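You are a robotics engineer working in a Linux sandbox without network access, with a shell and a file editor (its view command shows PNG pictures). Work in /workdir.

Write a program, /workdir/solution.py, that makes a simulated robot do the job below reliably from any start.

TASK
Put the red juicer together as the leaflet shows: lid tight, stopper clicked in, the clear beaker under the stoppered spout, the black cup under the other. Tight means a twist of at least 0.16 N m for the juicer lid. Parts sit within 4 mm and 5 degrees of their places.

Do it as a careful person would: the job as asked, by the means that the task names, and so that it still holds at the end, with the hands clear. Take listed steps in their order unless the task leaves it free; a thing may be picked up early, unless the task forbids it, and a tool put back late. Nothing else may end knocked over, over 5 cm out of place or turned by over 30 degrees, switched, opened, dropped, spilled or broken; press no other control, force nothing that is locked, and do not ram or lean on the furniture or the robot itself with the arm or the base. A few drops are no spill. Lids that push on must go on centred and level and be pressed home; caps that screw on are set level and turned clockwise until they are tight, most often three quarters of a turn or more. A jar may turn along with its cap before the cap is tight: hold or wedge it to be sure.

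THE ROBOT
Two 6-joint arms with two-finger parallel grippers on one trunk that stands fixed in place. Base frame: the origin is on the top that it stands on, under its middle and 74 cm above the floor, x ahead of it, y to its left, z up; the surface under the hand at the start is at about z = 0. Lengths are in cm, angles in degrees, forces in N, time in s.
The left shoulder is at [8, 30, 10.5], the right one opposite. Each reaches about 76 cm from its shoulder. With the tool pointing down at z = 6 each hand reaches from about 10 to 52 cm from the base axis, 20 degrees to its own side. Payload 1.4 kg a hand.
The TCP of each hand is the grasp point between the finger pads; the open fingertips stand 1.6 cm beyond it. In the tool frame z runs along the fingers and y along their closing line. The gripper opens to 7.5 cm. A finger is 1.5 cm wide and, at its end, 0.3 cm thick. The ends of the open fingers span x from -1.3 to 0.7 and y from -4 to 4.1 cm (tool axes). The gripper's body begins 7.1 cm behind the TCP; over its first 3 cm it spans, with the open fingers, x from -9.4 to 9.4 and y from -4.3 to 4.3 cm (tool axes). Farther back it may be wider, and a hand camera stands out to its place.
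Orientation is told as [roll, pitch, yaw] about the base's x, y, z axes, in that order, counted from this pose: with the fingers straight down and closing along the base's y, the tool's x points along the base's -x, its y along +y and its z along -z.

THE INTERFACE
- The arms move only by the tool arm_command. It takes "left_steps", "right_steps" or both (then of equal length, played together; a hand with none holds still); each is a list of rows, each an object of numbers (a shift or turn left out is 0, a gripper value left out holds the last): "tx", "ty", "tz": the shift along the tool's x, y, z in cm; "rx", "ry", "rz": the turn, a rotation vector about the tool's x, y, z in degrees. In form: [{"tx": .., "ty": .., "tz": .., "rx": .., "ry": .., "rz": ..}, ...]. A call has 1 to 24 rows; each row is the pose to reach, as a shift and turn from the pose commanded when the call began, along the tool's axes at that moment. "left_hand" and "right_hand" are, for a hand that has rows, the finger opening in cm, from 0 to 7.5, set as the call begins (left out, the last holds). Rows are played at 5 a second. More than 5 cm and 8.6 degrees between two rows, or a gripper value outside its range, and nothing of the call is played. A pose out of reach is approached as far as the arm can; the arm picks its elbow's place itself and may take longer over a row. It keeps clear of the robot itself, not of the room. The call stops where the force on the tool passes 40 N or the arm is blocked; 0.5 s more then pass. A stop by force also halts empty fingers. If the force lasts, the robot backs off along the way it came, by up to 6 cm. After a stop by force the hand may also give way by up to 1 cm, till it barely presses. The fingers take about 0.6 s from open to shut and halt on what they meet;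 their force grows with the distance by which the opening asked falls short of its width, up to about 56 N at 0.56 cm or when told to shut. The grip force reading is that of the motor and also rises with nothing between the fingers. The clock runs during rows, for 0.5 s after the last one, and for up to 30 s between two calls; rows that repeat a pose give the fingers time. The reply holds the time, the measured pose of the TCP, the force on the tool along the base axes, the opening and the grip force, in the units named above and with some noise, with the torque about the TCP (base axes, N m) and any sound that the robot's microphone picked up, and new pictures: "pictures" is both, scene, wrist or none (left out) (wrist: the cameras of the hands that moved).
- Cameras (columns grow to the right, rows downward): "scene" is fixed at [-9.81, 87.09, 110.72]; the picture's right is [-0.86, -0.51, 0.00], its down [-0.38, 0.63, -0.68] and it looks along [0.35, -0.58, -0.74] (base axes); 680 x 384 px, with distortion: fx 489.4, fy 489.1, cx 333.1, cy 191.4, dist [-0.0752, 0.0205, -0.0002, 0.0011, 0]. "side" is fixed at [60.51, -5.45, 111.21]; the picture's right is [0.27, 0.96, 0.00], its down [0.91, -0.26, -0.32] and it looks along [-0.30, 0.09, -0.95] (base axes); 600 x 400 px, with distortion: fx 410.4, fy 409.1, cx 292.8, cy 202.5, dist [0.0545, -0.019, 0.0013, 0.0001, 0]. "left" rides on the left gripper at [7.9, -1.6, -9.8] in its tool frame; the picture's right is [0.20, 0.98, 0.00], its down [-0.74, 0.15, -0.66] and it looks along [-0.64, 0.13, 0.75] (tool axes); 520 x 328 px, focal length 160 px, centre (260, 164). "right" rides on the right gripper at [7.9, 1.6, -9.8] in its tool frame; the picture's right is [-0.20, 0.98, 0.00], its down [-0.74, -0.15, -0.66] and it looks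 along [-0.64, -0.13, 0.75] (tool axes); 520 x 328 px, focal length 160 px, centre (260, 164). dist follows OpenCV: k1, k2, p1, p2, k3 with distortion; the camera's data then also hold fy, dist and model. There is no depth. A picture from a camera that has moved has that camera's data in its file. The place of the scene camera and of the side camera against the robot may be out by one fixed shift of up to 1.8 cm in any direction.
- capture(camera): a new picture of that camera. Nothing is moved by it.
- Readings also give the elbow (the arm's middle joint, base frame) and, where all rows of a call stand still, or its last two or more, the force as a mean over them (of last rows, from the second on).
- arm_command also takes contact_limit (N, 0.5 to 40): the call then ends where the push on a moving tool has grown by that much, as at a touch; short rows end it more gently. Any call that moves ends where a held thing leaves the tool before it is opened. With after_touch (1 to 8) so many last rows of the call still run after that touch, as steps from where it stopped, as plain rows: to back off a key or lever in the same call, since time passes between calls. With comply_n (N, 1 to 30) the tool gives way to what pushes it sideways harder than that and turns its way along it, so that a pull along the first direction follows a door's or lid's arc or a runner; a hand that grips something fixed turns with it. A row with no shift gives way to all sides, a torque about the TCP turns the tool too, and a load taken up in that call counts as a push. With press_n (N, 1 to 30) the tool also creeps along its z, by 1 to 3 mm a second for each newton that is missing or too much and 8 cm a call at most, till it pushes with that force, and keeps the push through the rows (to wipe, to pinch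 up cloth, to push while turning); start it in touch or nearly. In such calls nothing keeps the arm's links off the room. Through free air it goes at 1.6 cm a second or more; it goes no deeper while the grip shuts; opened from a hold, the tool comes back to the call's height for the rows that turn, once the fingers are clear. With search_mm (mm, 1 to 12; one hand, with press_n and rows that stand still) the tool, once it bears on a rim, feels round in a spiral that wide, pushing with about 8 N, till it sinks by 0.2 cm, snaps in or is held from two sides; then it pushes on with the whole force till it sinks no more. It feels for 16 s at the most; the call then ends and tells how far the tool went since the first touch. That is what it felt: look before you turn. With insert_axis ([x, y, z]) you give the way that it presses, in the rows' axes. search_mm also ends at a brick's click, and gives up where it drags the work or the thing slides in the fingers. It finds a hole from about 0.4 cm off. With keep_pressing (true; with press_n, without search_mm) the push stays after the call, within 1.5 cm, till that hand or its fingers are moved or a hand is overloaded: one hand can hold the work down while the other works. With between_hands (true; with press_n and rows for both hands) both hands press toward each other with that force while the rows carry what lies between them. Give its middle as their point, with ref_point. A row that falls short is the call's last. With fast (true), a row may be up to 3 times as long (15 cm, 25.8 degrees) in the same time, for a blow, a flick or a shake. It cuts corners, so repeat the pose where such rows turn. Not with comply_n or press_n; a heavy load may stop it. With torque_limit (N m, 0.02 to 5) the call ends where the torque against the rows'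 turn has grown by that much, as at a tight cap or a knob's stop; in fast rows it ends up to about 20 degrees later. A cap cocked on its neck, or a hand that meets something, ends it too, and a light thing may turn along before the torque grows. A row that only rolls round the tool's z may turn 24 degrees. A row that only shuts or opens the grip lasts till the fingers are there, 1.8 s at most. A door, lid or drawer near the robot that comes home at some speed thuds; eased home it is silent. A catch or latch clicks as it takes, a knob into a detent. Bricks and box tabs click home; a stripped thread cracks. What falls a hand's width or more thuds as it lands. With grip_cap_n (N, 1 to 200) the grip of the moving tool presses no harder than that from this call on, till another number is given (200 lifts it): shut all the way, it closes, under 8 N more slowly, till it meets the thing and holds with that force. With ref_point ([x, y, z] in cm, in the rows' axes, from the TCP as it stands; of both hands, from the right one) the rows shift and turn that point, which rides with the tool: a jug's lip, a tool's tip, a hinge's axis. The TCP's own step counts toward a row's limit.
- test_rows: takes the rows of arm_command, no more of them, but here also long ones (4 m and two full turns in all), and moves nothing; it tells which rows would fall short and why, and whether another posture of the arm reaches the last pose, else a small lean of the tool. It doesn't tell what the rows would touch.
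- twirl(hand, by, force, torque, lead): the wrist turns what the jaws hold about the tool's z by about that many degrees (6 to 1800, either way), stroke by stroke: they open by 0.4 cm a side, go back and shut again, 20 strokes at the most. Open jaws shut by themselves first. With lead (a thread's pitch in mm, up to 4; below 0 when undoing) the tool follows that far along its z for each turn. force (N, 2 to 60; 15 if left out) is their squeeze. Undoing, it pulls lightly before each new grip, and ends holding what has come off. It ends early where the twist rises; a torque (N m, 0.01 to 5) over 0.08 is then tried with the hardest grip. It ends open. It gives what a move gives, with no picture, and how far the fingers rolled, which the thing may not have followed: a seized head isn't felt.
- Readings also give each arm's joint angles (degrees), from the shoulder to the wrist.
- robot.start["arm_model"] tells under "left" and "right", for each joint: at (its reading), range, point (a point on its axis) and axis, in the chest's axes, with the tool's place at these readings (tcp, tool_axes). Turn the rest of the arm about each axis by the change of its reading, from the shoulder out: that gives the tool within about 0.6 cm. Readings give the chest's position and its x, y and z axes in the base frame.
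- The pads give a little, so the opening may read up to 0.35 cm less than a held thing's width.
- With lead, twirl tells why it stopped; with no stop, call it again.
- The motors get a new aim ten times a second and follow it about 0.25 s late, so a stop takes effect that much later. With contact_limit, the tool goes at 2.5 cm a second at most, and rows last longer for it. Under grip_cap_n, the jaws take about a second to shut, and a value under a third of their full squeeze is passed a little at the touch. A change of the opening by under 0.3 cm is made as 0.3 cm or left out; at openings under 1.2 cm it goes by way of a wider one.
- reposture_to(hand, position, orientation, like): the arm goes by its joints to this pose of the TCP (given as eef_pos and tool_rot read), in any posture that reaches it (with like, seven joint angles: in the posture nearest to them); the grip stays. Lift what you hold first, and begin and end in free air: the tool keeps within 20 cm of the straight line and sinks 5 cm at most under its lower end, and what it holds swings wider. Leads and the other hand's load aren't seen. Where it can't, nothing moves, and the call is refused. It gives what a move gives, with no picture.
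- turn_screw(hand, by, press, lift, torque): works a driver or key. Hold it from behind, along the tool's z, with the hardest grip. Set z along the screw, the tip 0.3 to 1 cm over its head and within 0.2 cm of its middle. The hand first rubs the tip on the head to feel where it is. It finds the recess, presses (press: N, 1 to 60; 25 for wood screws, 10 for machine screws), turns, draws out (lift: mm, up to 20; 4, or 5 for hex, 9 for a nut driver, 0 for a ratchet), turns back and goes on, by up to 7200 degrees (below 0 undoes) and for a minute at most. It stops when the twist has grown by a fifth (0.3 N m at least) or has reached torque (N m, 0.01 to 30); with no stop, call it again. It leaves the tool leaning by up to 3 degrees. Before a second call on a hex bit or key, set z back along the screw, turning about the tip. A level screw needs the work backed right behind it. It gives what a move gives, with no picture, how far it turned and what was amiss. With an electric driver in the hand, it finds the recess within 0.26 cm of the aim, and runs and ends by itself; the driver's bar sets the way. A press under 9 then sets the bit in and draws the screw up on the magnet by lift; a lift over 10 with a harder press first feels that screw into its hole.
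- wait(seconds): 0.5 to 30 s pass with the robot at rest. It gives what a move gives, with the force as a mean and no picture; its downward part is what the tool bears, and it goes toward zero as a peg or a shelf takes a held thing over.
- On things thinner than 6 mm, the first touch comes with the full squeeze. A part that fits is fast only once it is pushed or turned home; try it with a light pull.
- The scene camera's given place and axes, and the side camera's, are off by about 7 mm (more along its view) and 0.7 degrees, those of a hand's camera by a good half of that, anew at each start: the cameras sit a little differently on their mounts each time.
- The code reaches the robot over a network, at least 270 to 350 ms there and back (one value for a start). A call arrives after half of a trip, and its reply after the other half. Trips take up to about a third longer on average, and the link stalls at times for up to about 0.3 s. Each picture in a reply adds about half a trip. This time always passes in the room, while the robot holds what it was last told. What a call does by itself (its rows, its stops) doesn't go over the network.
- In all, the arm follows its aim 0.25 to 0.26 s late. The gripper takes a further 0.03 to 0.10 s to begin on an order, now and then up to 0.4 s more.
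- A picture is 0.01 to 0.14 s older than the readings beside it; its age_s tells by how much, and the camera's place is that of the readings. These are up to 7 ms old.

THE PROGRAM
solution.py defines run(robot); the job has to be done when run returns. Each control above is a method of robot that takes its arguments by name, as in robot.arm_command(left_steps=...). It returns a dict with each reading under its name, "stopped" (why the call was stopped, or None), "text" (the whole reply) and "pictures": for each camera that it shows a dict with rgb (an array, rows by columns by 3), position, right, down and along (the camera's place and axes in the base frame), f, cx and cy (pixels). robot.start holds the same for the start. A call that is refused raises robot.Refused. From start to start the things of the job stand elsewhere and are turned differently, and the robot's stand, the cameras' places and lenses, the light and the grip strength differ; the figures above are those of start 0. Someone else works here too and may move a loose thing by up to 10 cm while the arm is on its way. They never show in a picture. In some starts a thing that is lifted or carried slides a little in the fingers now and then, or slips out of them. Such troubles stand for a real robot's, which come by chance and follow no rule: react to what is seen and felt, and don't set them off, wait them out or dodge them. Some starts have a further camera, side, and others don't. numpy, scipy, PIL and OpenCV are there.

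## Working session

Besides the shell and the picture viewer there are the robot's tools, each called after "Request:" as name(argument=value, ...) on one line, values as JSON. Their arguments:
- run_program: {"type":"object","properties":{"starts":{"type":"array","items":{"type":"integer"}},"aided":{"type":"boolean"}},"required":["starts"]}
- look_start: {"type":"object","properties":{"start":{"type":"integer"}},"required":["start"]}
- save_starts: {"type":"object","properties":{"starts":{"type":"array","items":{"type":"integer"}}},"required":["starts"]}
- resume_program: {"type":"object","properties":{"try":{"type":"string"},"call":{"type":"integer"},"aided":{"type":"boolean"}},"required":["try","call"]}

Start 0 reads:
time_s: 0.0
left_eef_pos: [39.93, 29.66, 10.22]
left_tool_rot: [-0.3, 0.5, 0.1]
left_force: [0.0, -0.4, -0.2]
left_moment: [0.02, -0.01, -0.03]
left_grip_width: 7.5
left_grip_force: 0.1
left_joint angles: [0.4, 25.5, 0.0, 78.6, 76.5, 89.7, 0.5]
left_elbow: [19.39, 29.91, 34.31]
right_eef_pos: [39.84, -29.65, 11.9]
right_tool_rot: [0.3, 1.8, 0.0]
right_force: [0.3, 0.5, 0.2]
right_moment: [0.0, 0.03, 0.03]
right_grip_width: 7.5
right_grip_force: 0.0
right_joint angles: [0.4, 26.6, 0.0, 73.3, 81.9, 89.7, 0.4]
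right_elbow: [19.8, -29.9, 34.09]
chest position: [0.0, -0.02, 10.5]
chest axes: [[1.0, 0.0, 0.0], [0.0, 1.0, 0.0], [0.0, 0.0, 1.0]]
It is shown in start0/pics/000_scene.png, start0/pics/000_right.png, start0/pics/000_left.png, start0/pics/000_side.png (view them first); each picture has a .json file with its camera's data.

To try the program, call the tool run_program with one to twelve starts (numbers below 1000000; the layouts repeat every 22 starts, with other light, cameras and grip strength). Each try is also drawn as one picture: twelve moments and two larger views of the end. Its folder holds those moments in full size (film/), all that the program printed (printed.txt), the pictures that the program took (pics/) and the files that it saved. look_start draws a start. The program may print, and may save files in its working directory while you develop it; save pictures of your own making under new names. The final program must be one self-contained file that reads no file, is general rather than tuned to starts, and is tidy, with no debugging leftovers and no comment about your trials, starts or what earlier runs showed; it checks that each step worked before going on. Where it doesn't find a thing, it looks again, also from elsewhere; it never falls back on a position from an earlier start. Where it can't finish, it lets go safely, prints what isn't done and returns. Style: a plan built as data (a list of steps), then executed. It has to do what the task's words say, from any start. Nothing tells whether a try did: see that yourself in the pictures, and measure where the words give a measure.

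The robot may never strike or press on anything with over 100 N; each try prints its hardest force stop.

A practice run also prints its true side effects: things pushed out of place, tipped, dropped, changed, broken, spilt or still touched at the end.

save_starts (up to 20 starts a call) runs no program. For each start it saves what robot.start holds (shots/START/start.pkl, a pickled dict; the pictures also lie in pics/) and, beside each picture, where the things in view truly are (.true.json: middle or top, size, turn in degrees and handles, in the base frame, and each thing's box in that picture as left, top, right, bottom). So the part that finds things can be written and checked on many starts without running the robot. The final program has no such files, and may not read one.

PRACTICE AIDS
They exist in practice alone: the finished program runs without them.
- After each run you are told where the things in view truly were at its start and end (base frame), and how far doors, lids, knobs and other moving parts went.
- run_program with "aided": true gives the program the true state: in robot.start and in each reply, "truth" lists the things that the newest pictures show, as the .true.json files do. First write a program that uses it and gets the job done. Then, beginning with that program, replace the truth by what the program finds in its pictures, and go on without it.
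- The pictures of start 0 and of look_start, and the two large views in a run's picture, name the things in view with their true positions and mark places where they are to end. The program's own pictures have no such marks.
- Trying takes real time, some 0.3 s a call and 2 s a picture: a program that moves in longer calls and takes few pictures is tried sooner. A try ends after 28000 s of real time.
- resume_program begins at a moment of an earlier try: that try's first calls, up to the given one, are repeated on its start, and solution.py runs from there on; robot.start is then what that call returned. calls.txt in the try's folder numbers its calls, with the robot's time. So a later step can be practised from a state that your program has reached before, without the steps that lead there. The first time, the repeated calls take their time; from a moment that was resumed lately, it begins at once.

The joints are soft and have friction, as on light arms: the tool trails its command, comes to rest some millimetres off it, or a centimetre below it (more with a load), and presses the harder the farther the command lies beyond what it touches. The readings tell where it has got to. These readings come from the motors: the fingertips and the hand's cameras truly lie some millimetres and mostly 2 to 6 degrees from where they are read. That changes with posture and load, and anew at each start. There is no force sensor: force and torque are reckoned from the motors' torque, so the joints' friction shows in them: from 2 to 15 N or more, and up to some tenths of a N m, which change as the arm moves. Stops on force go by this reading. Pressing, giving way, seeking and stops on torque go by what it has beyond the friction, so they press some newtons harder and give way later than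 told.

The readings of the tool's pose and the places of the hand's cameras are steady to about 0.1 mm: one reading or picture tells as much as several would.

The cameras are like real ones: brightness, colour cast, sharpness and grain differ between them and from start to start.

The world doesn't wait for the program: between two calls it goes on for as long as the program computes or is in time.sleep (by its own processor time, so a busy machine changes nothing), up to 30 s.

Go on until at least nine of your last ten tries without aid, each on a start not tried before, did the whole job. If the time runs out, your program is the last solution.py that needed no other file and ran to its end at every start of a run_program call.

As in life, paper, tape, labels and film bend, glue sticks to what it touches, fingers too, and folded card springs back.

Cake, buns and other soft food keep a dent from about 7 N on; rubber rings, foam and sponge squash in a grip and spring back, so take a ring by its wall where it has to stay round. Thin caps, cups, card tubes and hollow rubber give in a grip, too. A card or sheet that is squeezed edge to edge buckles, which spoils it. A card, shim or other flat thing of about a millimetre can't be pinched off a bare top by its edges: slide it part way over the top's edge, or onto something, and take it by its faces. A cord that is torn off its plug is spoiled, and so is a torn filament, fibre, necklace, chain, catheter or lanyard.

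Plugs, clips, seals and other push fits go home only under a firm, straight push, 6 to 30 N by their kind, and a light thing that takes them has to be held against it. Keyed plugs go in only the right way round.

```bash
cd /workdir; ls -laR . | head -50; cat start0/pics/*.json; nproc; free -g; python3 -c "import cv2, scipy, numpy; print(cv2.__version__, scipy.__version__, numpy.__version__)"; pip list 2>/dev/null
```

```text
.:
total 16
drwxr-xr-x  4 agent agent 4096 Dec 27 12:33 .
drwxr-xr-x 22 root  root  4096 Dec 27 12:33 ..
drwxr-xr-x  2 agent agent 4096 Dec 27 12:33 pics
drwxr-xr-x  3 agent agent 4096 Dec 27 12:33 start0

./pics:
total 8
drwxr-xr-x 2 agent agent 4096 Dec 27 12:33 .
drwxr-xr-x 4 agent agent 4096 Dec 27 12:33 ..

./start0:
total 12
drwxr-xr-x 3 agent agent 4096 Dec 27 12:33 .
drwxr-xr-x 4 agent agent 4096 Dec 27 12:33 ..
drwxr-xr-x 2 agent agent 4096 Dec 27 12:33 pics

./start0/pics:
total 1144
drwxr-xr-x 2 agent agent   4096 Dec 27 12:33 .
drwxr-xr-x 3 agent agent   4096 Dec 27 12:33 ..
-rw-r--r-- 1 agent agent    196 Jan  1  1970 000_left.json
-rw-r--r-- 1 agent agent 218265 Jan  1  1970 000_left.png
-rw-r--r-- 1 agent agent    195 Jan  1  1970 000_right.json
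-rw-r--r-- 1 agent agent 198325 Jan  1  1970 000_right.png
-rw-r--r-- 1 agent agent    276 Jan  1  1970 000_scene.json
-rw-r--r-- 1 agent agent 355884 Jan  1  1970 000_scene.png
-rw-r--r-- 1 agent agent    271 Jan  1  1970 000_side.json
-rw-r--r-- 1 agent agent 368114 Jan  1  1970 000_side.png
{"position": [32.14, 28.09, 20.18], "right": [-0.2051, 0.9787, -0.0025], "down": [0.7457, 0.1579, 0.6473], "along": [0.6341, 0.1308, -0.7621], "f": 160.1, "cx": 260.0, "cy": 164.0, "age_s": 0.042}{"position": [32.26, -28.11, 21.98], "right": [0.204, 0.979, -0.0014], "down": [0.7599, -0.1574, 0.6306], "along": [0.6172, -0.1297, -0.776], "f": 160.1, "cx": 260.0, "cy": 164.0, "age_s": 0.016}{"position": [-9.81, 87.09, 110.72], "right": [-0.8578, -0.5139, 0.0], "down": [-0.3783, 0.6315, -0.6768], "along": [0.3478, -0.5806, -0.7362], "f": 489.4, "cx": 333.1, "cy": 191.4, "fy": 489.1, "dist": [-0.0752, 0.0205, -0.0002, 0.0011, 0], "model": "radial", "age_s": 0.073}{"position": [60.51, -5.45, 111.21], "right": [0.2711, 0.9625, 0.0], "down": [0.9134, -0.2573, -0.3154], "along": [-0.3036, 0.0855, -0.949], "f": 410.4, "cx": 292.8, "cy": 202.5, "fy": 409.1, "dist": [0.0545, -0.019, 0.0013, 0.0001, 0], "model": "radial", "age_s": 0.061}2
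               total        used        free      shared  buff/cache   available
Mem:               3           0           3           0           0           3
Swap:              0           0           0
4.12.0 1.16.1 2.3.5
```

View /workdir/start0/pics/000_scene.png

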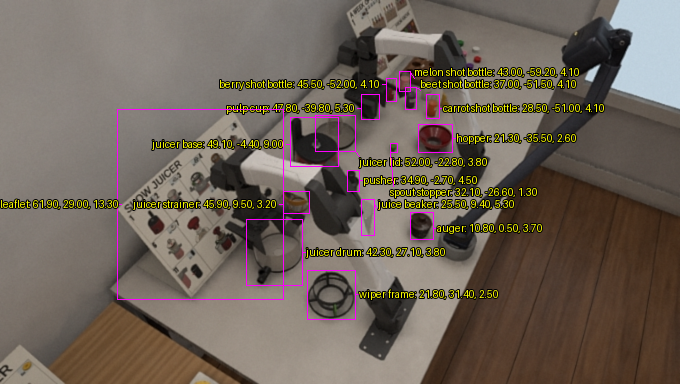

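View /workdir/start0/pics/000_side.png

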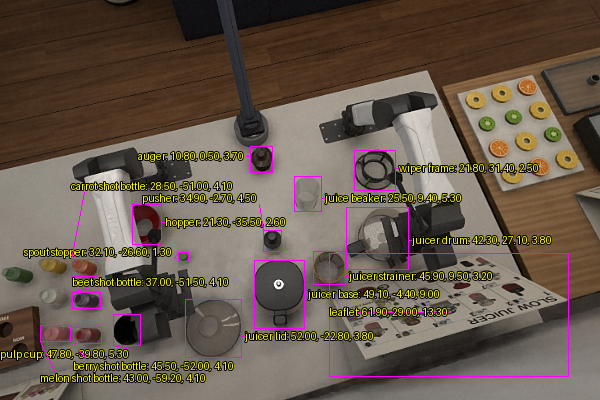

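View /workdir/start0/pics/000_left.png

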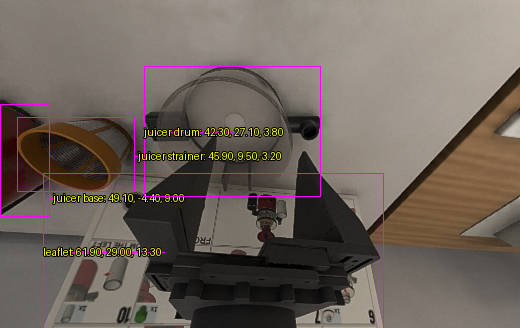

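View /workdir/start0/pics/000_right.png

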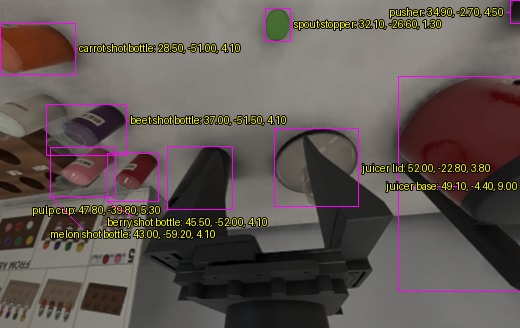

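Request:
save_starts(starts=[0,1,2,3,4,5,6,7,8,9,10,11,12,13,14,15,16,17,18,19])

```text
shots/0: start.pkl, pics/000_scene.true.json, pics/000_right.true.json, pics/000_left.true.json, pics/000_side.true.json
shots/1: start.pkl, pics/000_scene.true.json, pics/000_right.true.json, pics/000_left.true.json, pics/000_side.true.json
shots/2: start.pkl, pics/000_scene.true.json, pics/000_right.true.json, pics/000_left.true.json, pics/000_side.true.json
shots/3: start.pkl, pics/000_scene.true.json, pics/000_right.true.json, pics/000_left.true.json, pics/000_side.true.json
shots/4: start.pkl, pics/000_scene.true.json, pics/000_right.true.json, pics/000_left.true.json, pics/000_side.true.json
shots/5: start.pkl, pics/000_scene.true.json, pics/000_right.true.json, pics/000_left.true.json, pics/000_side.true.json
shots/6: start.pkl, pics/000_scene.true.json, pics/000_right.true.json, pics/000_left.true.json, pics/000_side.true.json
shots/7: start.pkl, pics/000_scene.true.json, pics/000_right.true.json, pics/000_left.true.json, pics/000_side.true.json
shots/8: start.pkl, pics/000_scene.true.json, pics/000_right.true.json, pics/000_left.true.json, pics/000_side.true.json
shots/9: start.pkl, pics/000_scene.true.json, pics/000_right.true.json, pics/000_left.true.json, pics/000_side.true.json
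shots/10: start.pkl, pics/000_scene.true.json, pics/000_right.true.json, pics/000_left.true.json, pics/000_side.true.json
shots/11: start.pkl, pics/000_scene.true.json, pics/000_right.true.json, pics/000_left.true.json, pics/000_side.true.json
shots/12: start.pkl, pics/000_scene.true.json, pics/000_right.true.json, pics/000_left.true.json, pics/000_side.true.json
shots/13: start.pkl, pics/000_scene.true.json, pics/000_right.true.json, pics/000_left.true.json, pics/000_side.true.json
shots/14: start.pkl, pics/000_scene.true.json, pics/000_right.true.json, pics/000_left.true.json, pics/000_side.true.json
shots/15: start.pkl, pics/000_scene.true.json, pics/000_right.true.json, pics/000_left.true.json, pics/000_side.true.json
shots/16: start.pkl, pics/000_scene.true.json, pics/000_right.true.json, pics/000_left.true.json, pics/000_side.true.json
shots/17: start.pkl, pics/000_scene.true.json, pics/000_right.true.json, pics/000_left.true.json, pics/000_side.true.json
shots/18: start.pkl, pics/000_scene.true.json, pics/000_right.true.json, pics/000_left.true.json, pics/000_side.true.json
shots/19: start.pkl, pics/000_scene.true.json, pics/000_right.true.json, pics/000_left.true.json, pics/000_side.true.json
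```

Request:
look_start(start=1)

```text
time_s: 0.0
left_eef_pos: [39.92, 29.61, 10.43]
left_tool_rot: [-0.4, 0.7, 0.0]
left_force: [0.5, 0.2, -0.5]
left_moment: [0.0, 0.02, -0.01]
left_grip_width: 7.49
left_grip_force: 0.0
left_joint angles: [0.4, 25.6, 0.0, 77.9, 77.2, 89.6, 0.4]
left_elbow: [19.4, 29.91, 34.3]
right_eef_pos: [39.84, -29.6, 11.95]
right_tool_rot: [0.4, 1.6, 0.0]
right_force: [-0.4, 0.1, 0.9]
right_moment: [-0.01, -0.01, 0.02]
right_grip_width: 7.49
right_grip_force: 0.0
right_joint angles: [0.4, 26.4, 0.0, 73.5, 81.7, 89.6, 0.4]
right_elbow: [19.73, -29.89, 34.11]
chest position: [-0.01, -0.02, 10.49]
chest axes: [[1.0, 0.0, 0.0], [0.0, 1.0, 0.0], [0.0, 0.0, 1.0]]
pictures: runs/002_start1/pics/000_scene.png, runs/002_start1/pics/000_right.png, runs/002_start1/pics/000_left.png, runs/002_start1/pics/000_side.png
```

```bash
cd /workdir; ls -R shots/0 runs; cat shots/0/pics/000_scene.true.json; python3 -c "
import pickle
d=pickle.load(open('shots/0/start.pkl','rb'))
for k,v in d.items():
    if k=='pictures':
        for c,p in v.items(): print(c,{a:(b.shape if a=='rgb' else b) for a,b in p.items()})
    else: print(k,':',v)
"
```

```text
runs:
002_start1

runs/002_start1:
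pics

runs/002_start1/pics:
000_left.json
000_left.png
000_right.json
000_right.png
000_scene.json
000_scene.png
000_side.json
000_side.png

shots/0:
pics
start.pkl

shots/0/pics:
000_left.json
000_left.png
000_left.true.json
000_right.json
000_right.png
000_right.true.json
000_scene.json
000_scene.png
000_scene.true.json
000_side.json
000_side.png
000_side.true.json
{"time_s": 0.0, "things": [{"name": "juicer base", "centre": [49.1, -4.4, 9.0], "size": [12.4, 15.8, 18.0], "yaw": -102.0, "tilt": 0, "foot_top_z": [0.0, 18.0], "box": [290, 117, 338, 166]}, {"name": "juicer drum", "centre": [42.3, 27.1, 3.8], "size": [21.1, 15.0, 7.5], "yaw": -81.0, "tilt": 0, "foot_top_z": [0.0, 7.5], "box": [246, 219, 302, 285]}, {"name": "wiper frame", "centre": [21.8, 31.4, 2.5], "size": [11.9, 11.9, 5.0], "yaw": -93.0, "tilt": 0, "foot_top_z": [0.0, 5.0], "box": [307, 270, 355, 319]}, {"name": "juicer strainer", "centre": [45.9, 9.5, 3.2], "size": [8.2, 8.2, 6.4], "yaw": 85.0, "tilt": 0, "foot_top_z": [0.0, 6.4], "box": [283, 191, 309, 213]}, {"name": "auger", "centre": [10.8, 0.5, 3.7], "size": [6.5, 6.5, 7.4], "yaw": -179.0, "tilt": 0, "foot_top_z": [0.0, 7.4], "box": [410, 212, 433, 239]}, {"name": "hopper", "centre": [21.3, -35.5, 2.6], "size": [11.0, 11.0, 5.2], "yaw": 32.0, "tilt": 0, "foot_top_z": [0.0, 5.2], "box": [418, 124, 452, 152]}, {"name": "pusher", "centre": [34.9, -2.7, 4.5], "size": [4.9, 4.9, 9.0], "yaw": 76.0, "tilt": 0, "foot_top_z": [0.0, 9.0], "box": [347, 170, 359, 191]}, {"name": "juice beaker", "centre": [25.5, 9.4, 5.3], "size": [7.0, 7.0, 10.5], "yaw": 44.0, "tilt": 0, "foot_top_z": [0.0, 10.5], "box": [361, 199, 374, 235]}, {"name": "pulp cup", "centre": [47.8, -39.8, 5.3], "size": [7.0, 7.0, 10.5], "yaw": -130.0, "tilt": 0, "foot_top_z": [0.0, 10.5], "box":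 [361, 94, 379, 119]}, {"name": "juicer lid", "centre": [52.0, -22.8, 3.8], "size": [13.7, 13.7, 7.5], "yaw": 178.0, "tilt": 0, "foot_top_z": [0.0, 7.5], "box": [315, 115, 355, 151]}, {"name": "spout stopper", "centre": [32.1, -26.6, 1.3], "size": [2.3, 2.3, 2.5], "yaw": 60.0, "tilt": 0, "foot_top_z": [0.0, 2.5], "box": [390, 143, 397, 152]}, {"name": "leaflet", "centre": [61.9, 29.0, 13.3], "size": [42.0, 19.3, 26.5], "yaw": -90.0, "tilt": 0, "foot_top_z": [0.0, 26.5], "box": [117, 109, 283, 299]}, {"name": "beet shot bottle", "centre": [37.0, -51.5, 4.1], "size": [3.5, 3.5, 8.2], "yaw": -121.0, "tilt": 0, "foot_top_z": [0.0, 8.2], "box": [405, 87, 416, 109]}, {"name": "berry shot bottle", "centre": [45.5, -52.0, 4.1], "size": [3.5, 3.5, 8.2], "yaw": -80.0, "tilt": 0, "foot_top_z": [0.0, 8.2], "box": [386, 78, 396, 101]}, {"name": "carrot shot bottle", "centre": [28.5, -51.0, 4.1], "size": [3.5, 3.5, 8.2], "yaw": -84.0, "tilt": 0, "foot_top_z": [0.0, 8.2], "box": [426, 94, 439, 118]}, {"name": "melon shot bottle", "centre": [43.0, -59.2, 4.1], "size": [3.5, 3.5, 8.2], "yaw": -113.0, "tilt": 0, "foot_top_z": [0.0, 8.2], "box": [399, 71, 410, 91]}]}stopped : None
text : time_s: 0.0
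left_eef_pos: [39.93, 29.66, 10.22]
left_tool_rot: [-0.3, 0.5, 0.1]
left_force: [0.0, -0.4, -0.2]
left_moment: [0.02, -0.01, -0.03]
left_grip_width: 7.5
left_grip_force: 0.1
left_joint angles: [0.4, 25.5, 0.0, 78.6, 76.5, 89.7, 0.5]
left_elbow: [19.39, 29.91, 34.31]
right_eef_pos: [39.84, -29.65, 11.9]
right_tool_rot: [0.3, 1.8, 0.0]
right_force: [0.3, 0.5, 0.2]
right_moment: [0.0, 0.03, 0.03]
right_grip_width: 7.5
right_grip_force: 0.0
right_joint angles: [0.4, 26.6, 0.0, 73.3, 81.9, 89.7, 0.4]
right_elbow: [19.8, -29.9, 34.09]
chest position: [0.0, -0.02, 10.5]
chest axes: [[1.0, 0.0, 0.0], [0.0, 1.0, 0.0], [0.0, 0.0, 1.0]]
time_s : 0.0
left_eef_pos : [39.93, 29.66, 10.22]
left_tool_rot : [-0.3, 0.5, 0.1]
left_force : [0.0, -0.4, -0.2]
left_moment : [0.02, -0.01, -0.03]
left_grip_width : 7.5
left_grip_force : 0.1
left_joint angles : [0.4, 25.5, 0.0, 78.6, 76.5, 89.7, 0.5]
left_elbow : [19.39, 29.91, 34.31]
right_eef_pos : [39.84, -29.65, 11.9]
right_tool_rot : [0.3, 1.8, 0.0]
right_force : [0.3, 0.5, 0.2]
right_moment : [0.0, 0.03, 0.03]
right_grip_width : 7.5
right_grip_force : 0.0
right_joint angles : [0.4, 26.6, 0.0, 73.3, 81.9, 89.7, 0.4]
right_elbow : [19.8, -29.9, 34.09]
chest position : [0.0, -0.02, 10.5]
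chest axes : [[1.0, 0.0, 0.0], [0.0, 1.0, 0.0], [0.0, 0.0, 1.0]]
scene {'position': array([ -9.81,  87.09, 110.72]), 'right': array([-0.8578, -0.5139,  0.    ]), 'down': array([-0.3783,  0.6315, -0.6768]), 'along': array([ 0.3478, -0.5806, -0.7362]), 'f': 489.4, 'cx': 333.1, 'cy': 191.4, 'fy': 489.1, 'dist': array([-0.0752,  0.0205, -0.0002,  0.0011,  0.    ]), 'model': 'radial', 'age_s': 0.073, 'rgb': (384, 680, 3)}
right {'position': array([ 32.26, -28.11,  21.98]), 'right': array([ 0.204 ,  0.979 , -0.0014]), 'down': array([ 0.7599, -0.1574,  0.6306]), 'along': array([ 0.6172, -0.1297, -0.776 ]), 'f': 160.1, 'cx': 260.0, 'cy': 164.0, 'age_s': 0.016, 'rgb': (328, 520, 3)}
left {'position': array([32.14, 28.09, 20.18]), 'right': array([-0.2051,  0.9787, -0.0025]), 'down': array([0.7457, 0.1579, 0.6473]), 'along': array([ 0.6341,  0.1308, -0.7621]), 'f': 160.1, 'cx': 260.0, 'cy': 164.0, 'age_s': 0.042, 'rgb': (328, 520, 3)}
side {'position': array([ 60.51,  -5.45, 111.21]), 'right': array([0.2711, 0.9625, 0.    ]), 'down': array([ 0.9134, -0.2573, -0.3154]), 'along': array([-0.3036,  0.0855, -0.949 ]), 'f': 410.4, 'cx': 292.8, 'cy': 202.5, 'fy': 409.1, 'dist': array([ 0.0545, -0.019 ,  0.0013,  0.0001,  0.    ]), 'model': 'radial', 'age_s': 0.061, 'rgb': (400, 600, 3)}
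arm_model : {'left': {'at': [0.37, 25.47, 0.0, 78.57, 76.5, 89.72, 0.5], 'range': [[-148.0, 173.0], [-88.0, 118.0], [0.0, 0.0], [2.0, 175.0], [-88.0, 88.0], [2.0, 178.0], [-118.0, 118.0]], 'point': [[6.0, 30.0, -4.09], [8.0, 29.98, 0.0], [8.0, 29.98, 0.0], [19.35, 29.91, 23.84], [44.58, 29.75, 23.72], [48.45, 29.73, 16.28], [44.47, 29.74, 12.79]], 'axis': [[0.0, 0.0, -1.0], [0.0064, 1.0, 0.0], [0.0, 0.0, 0.0], [0.0064, 1.0, 0.0], [0.0064, 1.0, 0.0], [0.9999, -0.0064, -0.0095], [0.0095, 0.0048, 0.9999]], 'slides': [False, False, False, False, False, False, False], 'tcp': [39.95, 29.66, -0.27], 'tool_axes': [[-1.0, -0.0023, 0.0095], [-0.0024, 1.0, -0.0047], [-0.0095, -0.0048, -0.9999]]}, 'right': {'at': [0.37, 26.64, 0.0, 73.31, 81.87, 89.66, 0.42], 'range': [[-148.0, 173.0], [-88.0, 118.0], [0.0, 0.0], [2.0, 175.0], [-88.0, 88.0], [2.0, 178.0], [-118.0, 118.0]], 'point': [[6.0, -30.0, -4.09], [8.0, -29.98, 0.0], [8.0, -29.98, 0.0], [19.84, -29.91, 23.6], [45.0, -29.75, 25.28], [48.72, -29.72, 17.76], [44.66, -29.73, 14.35]], 'axis': [[0.0, 0.0, 1.0], [-0.0065, 1.0, 0.0], [0.0, 0.0, 0.0], [-0.0065, 1.0, 0.0], [-0.0065, 1.0, 0.0], [-0.9995, -0.0065, 0.0318], [-0.0318, 0.0057, -0.9995]], 'slides': [False, False, False, False, False, False, False], 'tcp': [39.84, -29.65, 1.4], 'tool_axes': [[-0.9995, 0.0008, 0.0318], [0.001, 1.0, 0.0056], [-0.0318, 0.0057, -0.9995]]}}
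```

Request:
save_starts(starts=[20,21,22,23,24,25,26,27,28,29,30,31,32,33,34,35,36,37,38,39])

```text
shots/20: start.pkl, pics/000_scene.true.json, pics/000_right.true.json, pics/000_left.true.json, pics/000_side.true.json
shots/21: start.pkl, pics/000_scene.true.json, pics/000_right.true.json, pics/000_left.true.json, pics/000_side.true.json
shots/22: start.pkl, pics/000_scene.true.json, pics/000_right.true.json, pics/000_left.true.json, pics/000_side.true.json
start 23: the simulator could not run this start; take another
shots/24: start.pkl, pics/000_scene.true.json, pics/000_right.true.json, pics/000_left.true.json, pics/000_side.true.json
shots/25: start.pkl, pics/000_scene.true.json, pics/000_right.true.json, pics/000_left.true.json, pics/000_side.true.json
shots/26: start.pkl, pics/000_scene.true.json, pics/000_right.true.json, pics/000_left.true.json, pics/000_side.true.json
shots/27: start.pkl, pics/000_scene.true.json, pics/000_right.true.json, pics/000_left.true.json, pics/000_side.true.json
shots/28: start.pkl, pics/000_scene.true.json, pics/000_right.true.json, pics/000_left.true.json, pics/000_side.true.json
shots/29: start.pkl, pics/000_scene.true.json, pics/000_right.true.json, pics/000_left.true.json, pics/000_side.true.json
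shots/30: start.pkl, pics/000_scene.true.json, pics/000_right.true.json, pics/000_left.true.json, pics/000_side.true.json
shots/31: start.pkl, pics/000_scene.true.json, pics/000_right.true.json, pics/000_left.true.json, pics/000_side.true.json
shots/32: start.pkl, pics/000_scene.true.json, pics/000_right.true.json, pics/000_left.true.json, pics/000_side.true.json
shots/33: start.pkl, pics/000_scene.true.json, pics/000_right.true.json, pics/000_left.true.json, pics/000_side.true.json
shots/34: start.pkl, pics/000_scene.true.json, pics/000_right.true.json, pics/000_left.true.json, pics/000_side.true.json
shots/35: start.pkl, pics/000_scene.true.json, pics/000_right.true.json, pics/000_left.true.json, pics/000_side.true.json
shots/36: start.pkl, pics/000_scene.true.json, pics/000_right.true.json, pics/000_left.true.json, pics/000_side.true.json
shots/37: start.pkl, pics/000_scene.true.json, pics/000_right.true.json, pics/000_left.true.json, pics/000_side.true.json
shots/38: start.pkl, pics/000_scene.true.json, pics/000_right.true.json, pics/000_left.true.json, pics/000_side.true.json
shots/39: start.pkl, pics/000_scene.true.json, pics/000_right.true.json, pics/000_left.true.json, pics/000_side.true.json
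```

View /workdir/runs/002_start1/pics/000_scene.png

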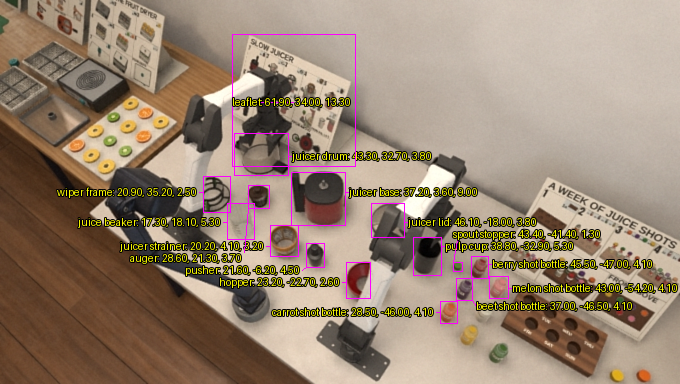

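```bash
cd /workdir; mkdir -p tools view; cat > tools/common.py <<'EOF'
import pickle, json, os, glob, numpy as np, cv2
def load(s):
    d=pickle.load(open(f'/workdir/shots/{s}/start.pkl','rb'))
    T={}
    for f in glob.glob(f'/workdir/shots/{s}/pics/*.true.json'):
        for t in json.load(open(f))['things']: T[t['name']]=t
    return d,T
def starts(): return sorted(int(x) for x in os.listdir('/workdir/shots'))
def save(name,rgb): cv2.imwrite('/workdir/view/'+name,cv2.cvtColor(np.ascontiguousarray(rgb),cv2.COLOR_RGB2BGR))
EOF
cat > tools/tab.py <<'EOF'
from common import *
names=['juicer base','juicer drum','wiper frame','juicer strainer','auger','juicer lid','hopper','pusher','spout stopper','juice beaker','pulp cup','leaflet']
print(names)
for s in starts():
    d,T=load(s)
    print(s,' '.join('%s(%.0f,%.0f|%.0f)'%(n.split()[-1][:3],T[n]['centre'][0],T[n]['centre'][1],T[n]['yaw']) if n in T else n+':--' for n in names))
for s in starts():
    d,T=load(s)
    P=d['pictures']
    print(s,d['left_eef_pos'],d['right_eef_pos'],[(c,P[c]['position'].round().tolist(),P[c]['rgb'].shape[:2],round(P[c]['f'])) for c in P if c in('scene','side')],[n for n in T if n not in names and 'shot bottle' not in n])
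EOF
cd tools; python3 tab.py
```

```text
['juicer base', 'juicer drum', 'wiper frame', 'juicer strainer', 'auger', 'juicer lid', 'hopper', 'pusher', 'spout stopper', 'juice beaker', 'pulp cup', 'leaflet']
0 bas(49,-4|-102) dru(42,27|-81) fra(22,31|-93) str(46,10|85) aug(11,0|-179) lid(52,-23|178) hop(21,-36|32) pus(35,-3|76) sto(32,-27|60) bea(26,9|44) cup(48,-40|-130) lea(62,29|-90)
1 bas(37,4|34) dru(43,33|-87) fra(21,35|166) str(20,4|50) aug(29,21|-33) lid(46,-18|20) hop(23,-23|-22) pus(22,-6|7) sto(43,-41|-41) bea(17,18|-75) cup(39,-33|-71) lea(62,34|-90)
2 bas(52,10|10) dru(41,43|-72) fra(16,47|171) str(21,31|7) aug(23,-4|-102) lid(44,-9|-78) hop(21,-20|48) pus(39,10|-114) sto(31,17|-9) bea(14,7|25) cup(48,-26|155) leaflet:--
3 bas(39,24|179) dru(42,50|-88) fra(25,70|169) str(25,47|107) aug(23,22|48) lid(56,13|-180) hop(38,6|-129) pus(18,8|-158) sto(25,-4|-30) bea(13,49|-94) cup(43,-9|112) leaflet:--
4 bas(50,-1|176) dru(41,25|-94) fra(22,39|115) str(30,6|-63) aug(29,-8|76) lid(52,-22|-40) hop(24,-25|-83) pus(11,-0|-7) sto(17,-2|-95) bea(21,21|115) cup(37,-38|-178) lea(62,34|-90)
5 bas(49,-16|-88) dru(42,17|-86) fra(15,10|73) str(19,-10|-77) aug(16,-22|165) lid(45,-38|147) hop(20,-41|-177) pus(27,-31|63) sto(32,-6|-62) bea(32,-14|95) cup(46,-54|-74) leaflet:--
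6 bas(43,-0|-10) dru(41,26|-90) fra(23,30|-128) str(28,2|-91) aug(28,-9|-116) lid(54,-24|-145) hop(29,-23|-104) pus(14,6|-27) sto(14,-14|111) bea(26,15|-118) cup(41,-41|83) lea(62,24|-90)
7 bas(41,28|-98) dru(39,71|89) fra(12,64|-22) str(37,42|-177) aug(13,51|91) lid(43,6|-91) hop(27,3|-1) pus(27,38|-28) sto(21,42|-46) bea(23,29|-14) cup(9,16|63) leaflet:--
8 bas(44,-6|-95) dru(42,20|-82) fra(24,28|114) str(16,-6|-140) aug(29,-5|-14) lid(56,-36|-175) hop(23,-39|72) pus(42,-19|-129) sto(37,-27|33) bea(25,6|-107) cup(27,-17|-90) lea(62,24|-90)
9 bas(41,22|-93) dru(42,47|-93) fra(13,48|145) str(27,18|-93) aug(15,12|-6) lid(53,0|178) hop(14,-5|-49) pus(31,-2|-144) sto(26,7|-10) bea(24,32|-83) cup(24,-18|-9) leaflet:--
10 bas(46,12|59) dru(43,42|-84) fra(19,46|148) str(23,15|150) aug(20,2|2) lid(43,-7|92) hop(26,-24|52) pus(19,-7|-81) sto(30,-3|21) bea(12,14|76) cup(53,-20|17) leaflet:--
11 bas(41,34|-90) dru(36,64|164) fra(8,52|15) str(22,28|-166) aug(27,16|0) lid(43,14|138) hop(34,-5|90) pus(36,46|-62) sto(11,17|178) bea(27,43|94) cup(47,-3|56) leaflet:--
12 bas(39,15|-83) dru(40,42|-99) fra(19,52|108) str(17,19|-31) aug(15,6|-152) lid(53,-6|37) hop(26,-18|-103) pus(28,-4|8) sto(16,-22|100) bea(25,36|-133) cup(43,-25|-92) leaflet:--
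13 bas(47,28|-85) dru(41,66|-81) fra(24,74|89) str(18,19|-146) aug(15,47|128) lid(46,12|-101) hop(13,-4|-168) pus(18,8|75) sto(27,17|150) bea(28,48|7) cup(39,-4|-142) leaflet:--
14 bas(37,18|-177) dru(43,50|-88) fra(16,65|129) str(16,41|57) aug(19,18|134) lid(55,4|-77) hop(36,1|-109) pus(20,8|-132) sto(11,0|117) bea(28,43|23) cup(26,-18|-14) leaflet:--
15 bas(40,-18|-92) dru(43,12|-86) fra(24,23|128) str(18,7|175) aug(20,-22|-77) lid(45,-37|-155) hop(16,-56|-34) pus(23,-34|-27) sto(49,-50|62) bea(28,-2|-89) cup(56,-52|-179) leaflet:--
16 bas(54,9|130) dru(41,35|-79) fra(14,51|-109) str(20,18|-76) aug(35,10|-119) lid(41,-10|-11) hop(18,-10|-12) pus(16,3|84) sto(26,-29|123) bea(22,37|66) cup(45,-26|143) leaflet:--
17 bas(45,3|77) dru(41,30|-71) fra(19,36|14) str(14,8|-140) aug(26,0|-74) lid(53,-19|175) hop(18,-20|100) pus(11,-4|-176) sto(40,-14|50) bea(28,12|-67) cup(27,-34|87) lea(62,34|-90)
18 bas(44,-7|95) dru(43,22|-84) fra(24,34|-55) str(32,-21|-4) aug(13,2|-146) lid(52,-24|89) hop(24,-42|-164) pus(16,-20|-166) sto(36,-44|93) bea(26,13|-168) cup(53,-42|-101) lea(62,24|-90)
19 bas(45,-16|-90) dru(43,12|-84) fra(20,22|80) str(26,-5|122) aug(20,-16|-82) lid(48,-37|-153) hop(16,-50|-11) pus(37,-55|5) sto(28,-30|114) bea(14,8|53) cup(47,-56|112) leaflet:--
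20 bas(40,34|-160) dru(38,74|-75) fra(20,69|-90) str(20,32|-131) aug(31,53|-180) lid(51,13|4) hop(32,10|68) pus(7,15|17) sto(12,6|10) bea(10,51|169) cup(33,-7|56) leaflet:--
21 bas(38,17|107) dru(38,61|-5) fra(11,48|-152) str(22,32|-82) aug(16,20|172) lid(43,-2|-91) hop(14,-14|27) pus(44,34|15) sto(30,4|-94) bea(30,43|163) cup(20,7|66) leaflet:--
22 bas(49,-4|-102) dru(42,27|-81) fra(22,31|-93) str(46,10|85) aug(11,0|-179) lid(52,-23|178) hop(21,-36|32) pus(35,-3|76) sto(32,-27|60) bea(26,9|44) cup(48,-40|-130) lea(62,29|-90)
24 bas(52,10|10) dru(41,43|-72) fra(16,47|171) str(21,31|7) aug(23,-4|-102) lid(44,-9|-78) hop(21,-20|48) pus(39,10|-114) sto(31,17|-9) bea(14,7|25) cup(48,-26|155) leaflet:--
25 bas(39,24|179) dru(42,50|-88) fra(25,70|169) str(25,47|107) aug(23,22|48) lid(56,13|-180) hop(38,6|-129) pus(18,8|-158) sto(25,-4|-30) bea(13,49|-94) cup(43,-9|112) leaflet:--
26 bas(50,-1|176) dru(41,25|-94) fra(22,39|115) str(30,6|-63) aug(29,-8|76) lid(52,-22|-40) hop(24,-25|-83) pus(11,-0|-7) sto(17,-2|-95) bea(21,21|115) cup(37,-38|-178) lea(62,34|-90)
27 bas(49,-16|-88) dru(42,17|-86) fra(15,10|73) str(19,-10|-77) aug(16,-22|165) lid(45,-38|147) hop(20,-41|-177) pus(27,-31|63) sto(32,-6|-62) bea(32,-14|95) cup(46,-54|-74) leaflet:--
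28 bas(43,-0|-10) dru(41,26|-90) fra(23,30|-128) str(28,2|-91) aug(28,-9|-116) lid(54,-24|-145) hop(29,-23|-104) pus(14,6|-27) sto(14,-14|111) bea(26,15|-118) cup(41,-41|83) lea(62,24|-90)
29 bas(41,28|-98) dru(39,71|89) fra(12,64|-22) str(37,42|-177) aug(13,51|91) lid(43,6|-91) hop(27,3|-1) pus(27,38|-28) sto(21,42|-46) bea(23,29|-14) cup(9,16|63) leaflet:--
30 bas(44,-6|-95) dru(42,20|-82) fra(24,28|114) str(16,-6|-140) aug(29,-5|-14) lid(56,-36|-175) hop(23,-39|72) pus(42,-19|-129) sto(37,-27|33) bea(25,6|-107) cup(27,-17|-90) lea(62,24|-90)
31 bas(41,22|-93) dru(42,47|-93) fra(13,48|145) str(27,18|-93) aug(15,12|-6) lid(53,0|178) hop(14,-5|-49) pus(31,-2|-144) sto(26,7|-10) bea(24,32|-83) cup(24,-18|-9) leaflet:--
32 bas(46,12|59) dru(43,42|-84) fra(19,46|148) str(23,15|150) aug(20,2|2) lid(43,-7|92) hop(26,-24|52) pus(19,-7|-81) sto(30,-3|21) bea(12,14|76) cup(53,-20|17) leaflet:--
33 bas(41,34|-90) dru(36,64|164) fra(8,52|15) str(22,28|-166) aug(27,16|0) lid(43,14|138) hop(34,-5|90) pus(36,46|-62) sto(11,17|178) bea(27,43|94) cup(47,-3|56) leaflet:--
34 bas(39,15|-83) dru(40,42|-99) fra(19,52|108) str(17,19|-31) aug(15,6|-152) lid(53,-6|37) hop(26,-18|-103) pus(28,-4|8) sto(16,-22|100) bea(25,36|-133) cup(43,-25|-92) leaflet:--
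35 bas(47,28|-85) dru(41,66|-81) fra(24,74|89) str(18,19|-146) aug(15,47|128) lid(46,12|-101) hop(13,-4|-168) pus(18,8|75) sto(27,17|150) bea(28,48|7) cup(39,-4|-142) leaflet:--
36 bas(37,18|-177) dru(43,50|-88) fra(16,65|129) str(16,41|57) aug(19,18|134) lid(55,4|-77) hop(36,1|-109) pus(20,8|-132) sto(11,0|117) bea(28,43|23) cup(26,-18|-14) leaflet:--
37 bas(40,-18|-92) dru(43,12|-86) fra(24,23|128) str(18,7|175) aug(20,-22|-77) lid(45,-37|-155) hop(16,-56|-34) pus(23,-34|-27) sto(49,-50|62) bea(28,-2|-89) cup(56,-52|-179) leaflet:--
38 bas(54,9|130) dru(41,35|-79) fra(14,51|-109) str(20,18|-76) aug(35,10|-119) lid(41,-10|-11) hop(18,-10|-12) pus(16,3|84) sto(26,-29|123) bea(22,37|66) cup(45,-26|143) leaflet:--
39 bas(45,3|77) dru(41,30|-71) fra(19,36|14) str(14,8|-140) aug(26,0|-74) lid(53,-19|175) hop(18,-20|100) pus(11,-4|-176) sto(40,-14|50) bea(28,12|-67) cup(27,-34|87) lea(62,34|-90)
0 [39.93, 29.66, 10.22] [39.84, -29.65, 11.9] [('scene', [-10.0, 87.0, 111.0], (384, 680), 489), ('side', [61.0, -5.0, 111.0], (400, 600), 410)] []
1 [39.92, 29.61, 10.43] [39.84, -29.6, 11.95] [('scene', [-31.0, -51.0, 129.0], (384, 680), 489), ('side', [-8.0, 18.0, 113.0], (400, 600), 504)] []
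2 [39.88, 29.63, 11.07] [39.84, -29.61, 11.83] [('scene', [-59.0, -83.0, 136.0], (384, 680), 489), ('side', [-6.0, 37.0, 111.0], (400, 600), 344)] []
3 [16.16, 54.23, 13.4] [39.72, -29.68, 12.66] [('scene', [-61.0, -68.0, 139.0], (384, 680), 489), ('side', [-10.0, 28.0, 150.0], (400, 600), 534)] []
4 [39.92, 29.65, 11.47] [39.65, -29.67, 12.07] [('scene', [-32.0, -65.0, 121.0], (384, 680), 489), ('side', [1.0, 8.0, 117.0], (400, 600), 456)] []
5 [39.96, 29.63, 10.87] [18.74, -63.04, 11.81] [('scene', [-30.0, 47.0, 81.0], (384, 680), 446), ('side', [49.0, -41.0, 116.0], (400, 600), 361)] []
6 [39.26, 29.62, 11.4] [39.89, -29.67, 11.88] [('scene', [-14.0, 54.0, 85.0], (384, 680), 406), ('side', [-65.0, 86.0, 44.0], (400, 600), 534)] ['pineapple ring']
7 [8.63, 64.25, 13.19] [39.81, -29.6, 13.24] [('scene', [58.0, 101.0, 84.0], (384, 680), 348), ('side', [-20.0, 9.0, 155.0], (400, 600), 534)] []
8 [39.69, 29.65, 11.5] [39.58, -29.69, 12.21] [('scene', [-7.0, -2.0, 62.0], (384, 680), 297), ('side', [42.0, -21.0, 115.0], (400, 600), 336)] ['pineapple ring']
9 [30.69, 29.71, 12.14] [39.94, -29.67, 11.65] [('scene', [-20.0, -34.0, 93.0], (384, 680), 425), ('side', [38.0, 11.0, 118.0], (400, 600), 352)] []
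10 [39.81, 29.61, 11.19] [39.82, -29.69, 11.88] [('scene', [-53.0, 96.0, 89.0], (384, 680), 489), ('side', [9.0, 13.0, 118.0], (400, 600), 409)] []
11 [15.89, 53.47, 12.9] [39.88, -29.74, 11.92] [('scene', [-46.0, -55.0, 121.0], (384, 680), 489), ('side', [-17.0, 8.0, 122.0], (400, 600), 534)] []
12 [39.84, 29.7, 10.68] [39.69, -29.63, 12.24] [('scene', [-25.0, 139.0, 125.0], (384, 680), 489), ('side', [-7.0, 31.0, 108.0], (400, 600), 386)] []
13 [8.43, 64.3, 13.18] [39.91, -29.68, 11.78] [('scene', [-4.0, 108.0, 131.0], (384, 680), 456), ('side', [56.0, 41.0, 120.0], (400, 600), 396)] ['week rack']
14 [18.87, 63.14, 11.31] [39.7, -29.63, 12.09] [('scene', [-17.0, -23.0, 99.0], (384, 680), 364), ('side', [-20.0, 24.0, 148.0], (400, 600), 534)] []
15 [39.94, 29.67, 11.11] [18.86, -63.0, 11.78] [('scene', [-86.0, 135.0, 135.0], (384, 680), 489), ('side', [30.0, -35.0, 151.0], (400, 600), 453)] []
16 [39.88, 29.63, 12.64] [39.69, -29.64, 12.75] [('scene', [-50.0, 171.0, 155.0], (384, 680), 489), ('side', [2.0, -7.0, 111.0], (400, 600), 381)] []
17 [39.68, 29.66, 11.43] [39.59, -29.69, 12.14] [('scene', [-11.0, -103.0, 151.0], (384, 680), 489), ('side', [5.0, 35.0, 112.0], (400, 600), 397)] []
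18 [39.86, 29.63, 10.4] [19.4, -52.61, 13.01] [('scene', [53.0, -79.0, 75.0], (384, 680), 372), ('side', [-11.0, 34.0, 142.0], (400, 600), 472)] []
19 [39.81, 29.63, 11.21] [18.75, -63.09, 11.78] [('scene', [-57.0, -107.0, 143.0], (384, 680), 489), ('side', [30.0, -38.0, 116.0], (400, 600), 338)] []
20 [8.62, 64.09, 11.78] [39.82, -29.67, 12.09] [('scene', [-24.0, 82.0, 105.0], (384, 680), 415), ('side', [-35.0, 33.0, 154.0], (400, 600), 534)] ['week rack']
21 [39.72, 29.63, 11.07] [39.84, -29.61, 11.74] [('scene', [-40.0, 85.0, 72.0], (384, 680), 453), ('side', [3.0, 44.0, 118.0], (400, 600), 416)] []
22 [39.97, 29.66, 10.24] [39.84, -29.64, 11.91] [('scene', [-53.0, 102.0, 131.0], (384, 680), 489), ('side', [45.0, -23.0, 113.0], (400, 600), 329)] []
24 [39.89, 29.64, 11.07] [39.88, -29.61, 11.79] [('scene', [-28.0, 109.0, 97.0], (384, 680), 489), ('side', [11.0, 22.0, 117.0], (400, 600), 423)] []
25 [16.15, 54.23, 13.4] [39.72, -29.7, 12.64] [('scene', [42.0, 101.0, 82.0], (384, 680), 357), ('side', [6.0, 47.0, 115.0], (400, 600), 367)] []
26 [39.92, 29.64, 11.49] [39.65, -29.68, 12.05] [('scene', [-22.0, -53.0, 87.0], (384, 680), 489), ('side', [3.0, 20.0, 116.0], (400, 600), 405)] []
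27 [39.97, 29.63, 10.89] [18.73, -63.05, 11.81] [('scene', [-13.0, 54.0, 133.0], (384, 680), 489), ('side', [42.0, -24.0, 120.0], (400, 600), 356)] []
28 [39.27, 29.61, 11.36] [39.87, -29.64, 11.9] [('scene', [-21.0, -62.0, 79.0], (384, 680), 489), ('side', [5.0, 10.0, 113.0], (400, 600), 407)] ['pineapple ring']
29 [7.02, 57.38, 13.11] [39.78, -29.62, 13.2] [('scene', [-30.0, -72.0, 109.0], (384, 680), 489), ('side', [44.0, 10.0, 122.0], (400, 600), 373)] []
30 [39.69, 29.62, 11.51] [39.58, -29.7, 12.21] [('scene', [-8.0, -0.0, 61.0], (384, 680), 281), ('side', [37.0, 19.0, 114.0], (400, 600), 370)] ['pineapple ring']
31 [30.66, 29.7, 12.16] [39.95, -29.66, 11.66] [('scene', [-51.0, 90.0, 99.0], (384, 680), 489), ('side', [-2.0, 9.0, 115.0], (400, 600), 444)] []
32 [39.79, 29.62, 11.19] [39.82, -29.72, 11.89] [('scene', [-25.0, 72.0, 129.0], (384, 680), 470), ('side', [-1.0, -40.0, 99.0], (400, 600), 464)] []
33 [16.03, 53.67, 12.83] [39.87, -29.72, 11.9] [('scene', [-15.0, -37.0, 103.0], (384, 680), 489), ('side', [-31.0, 8.0, 154.0], (400, 600), 534)] []
34 [39.88, 29.7, 10.68] [39.68, -29.64, 12.25] [('scene', [-36.0, 77.0, 116.0], (384, 680), 487), ('side', [51.0, 32.0, 148.0], (400, 600), 534)] []
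35 [8.44, 64.28, 13.18] [39.92, -29.68, 11.8] [('scene', [-55.0, -68.0, 90.0], (384, 680), 489), ('side', [43.0, 11.0, 124.0], (400, 600), 360)] ['week rack']
36 [18.87, 63.14, 11.16] [39.74, -29.63, 12.1] [('scene', [-16.0, 87.0, 131.0], (384, 680), 437), ('side', [-18.0, 20.0, 148.0], (400, 600), 534)] []
37 [39.95, 29.68, 11.12] [18.87, -63.02, 11.78] [('scene', [-36.0, -124.0, 138.0], (384, 680), 489), ('side', [3.0, -40.0, 111.0], (400, 600), 367)] []
38 [39.89, 29.62, 12.62] [39.68, -29.65, 12.73] [('scene', [-25.0, 108.0, 95.0], (384, 680), 469), ('side', [43.0, 31.0, 149.0], (400, 600), 470)] []
39 [39.72, 29.67, 11.45] [39.6, -29.67, 12.15] [('scene', [-76.0, -110.0, 102.0], (384, 680), 489), ('side', [-12.0, 34.0, 146.0], (400, 600), 534)] []
```

```bash
cd /workdir/tools; cat > sheet.py <<'EOF'
from common import *
import sys
def sheet(ss,cam,name,cols=3):
    ims=[]
    for s in ss:
        d,T=load(s); im=d['pictures'][cam]['rgb'].copy()
        cv2.putText(im,str(s),(5,20),0,0.7,(255,255,0),2); ims.append(im)
    while len(ims)%cols: ims.append(np.zeros_like(ims[0]))
    save(name,np.vstack([np.hstack(ims[i:i+cols]) for i in range(0,len(ims),cols)]))
sheet(range(0,9),'scene','sc0.png')
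sheet(range(9,18),'scene','sc1.png')
sheet(range(0,9),'side','sd0.png')
sheet(range(9,18),'side','sd1.png')
EOF
python3 sheet.py
```

```text
(no output)
```

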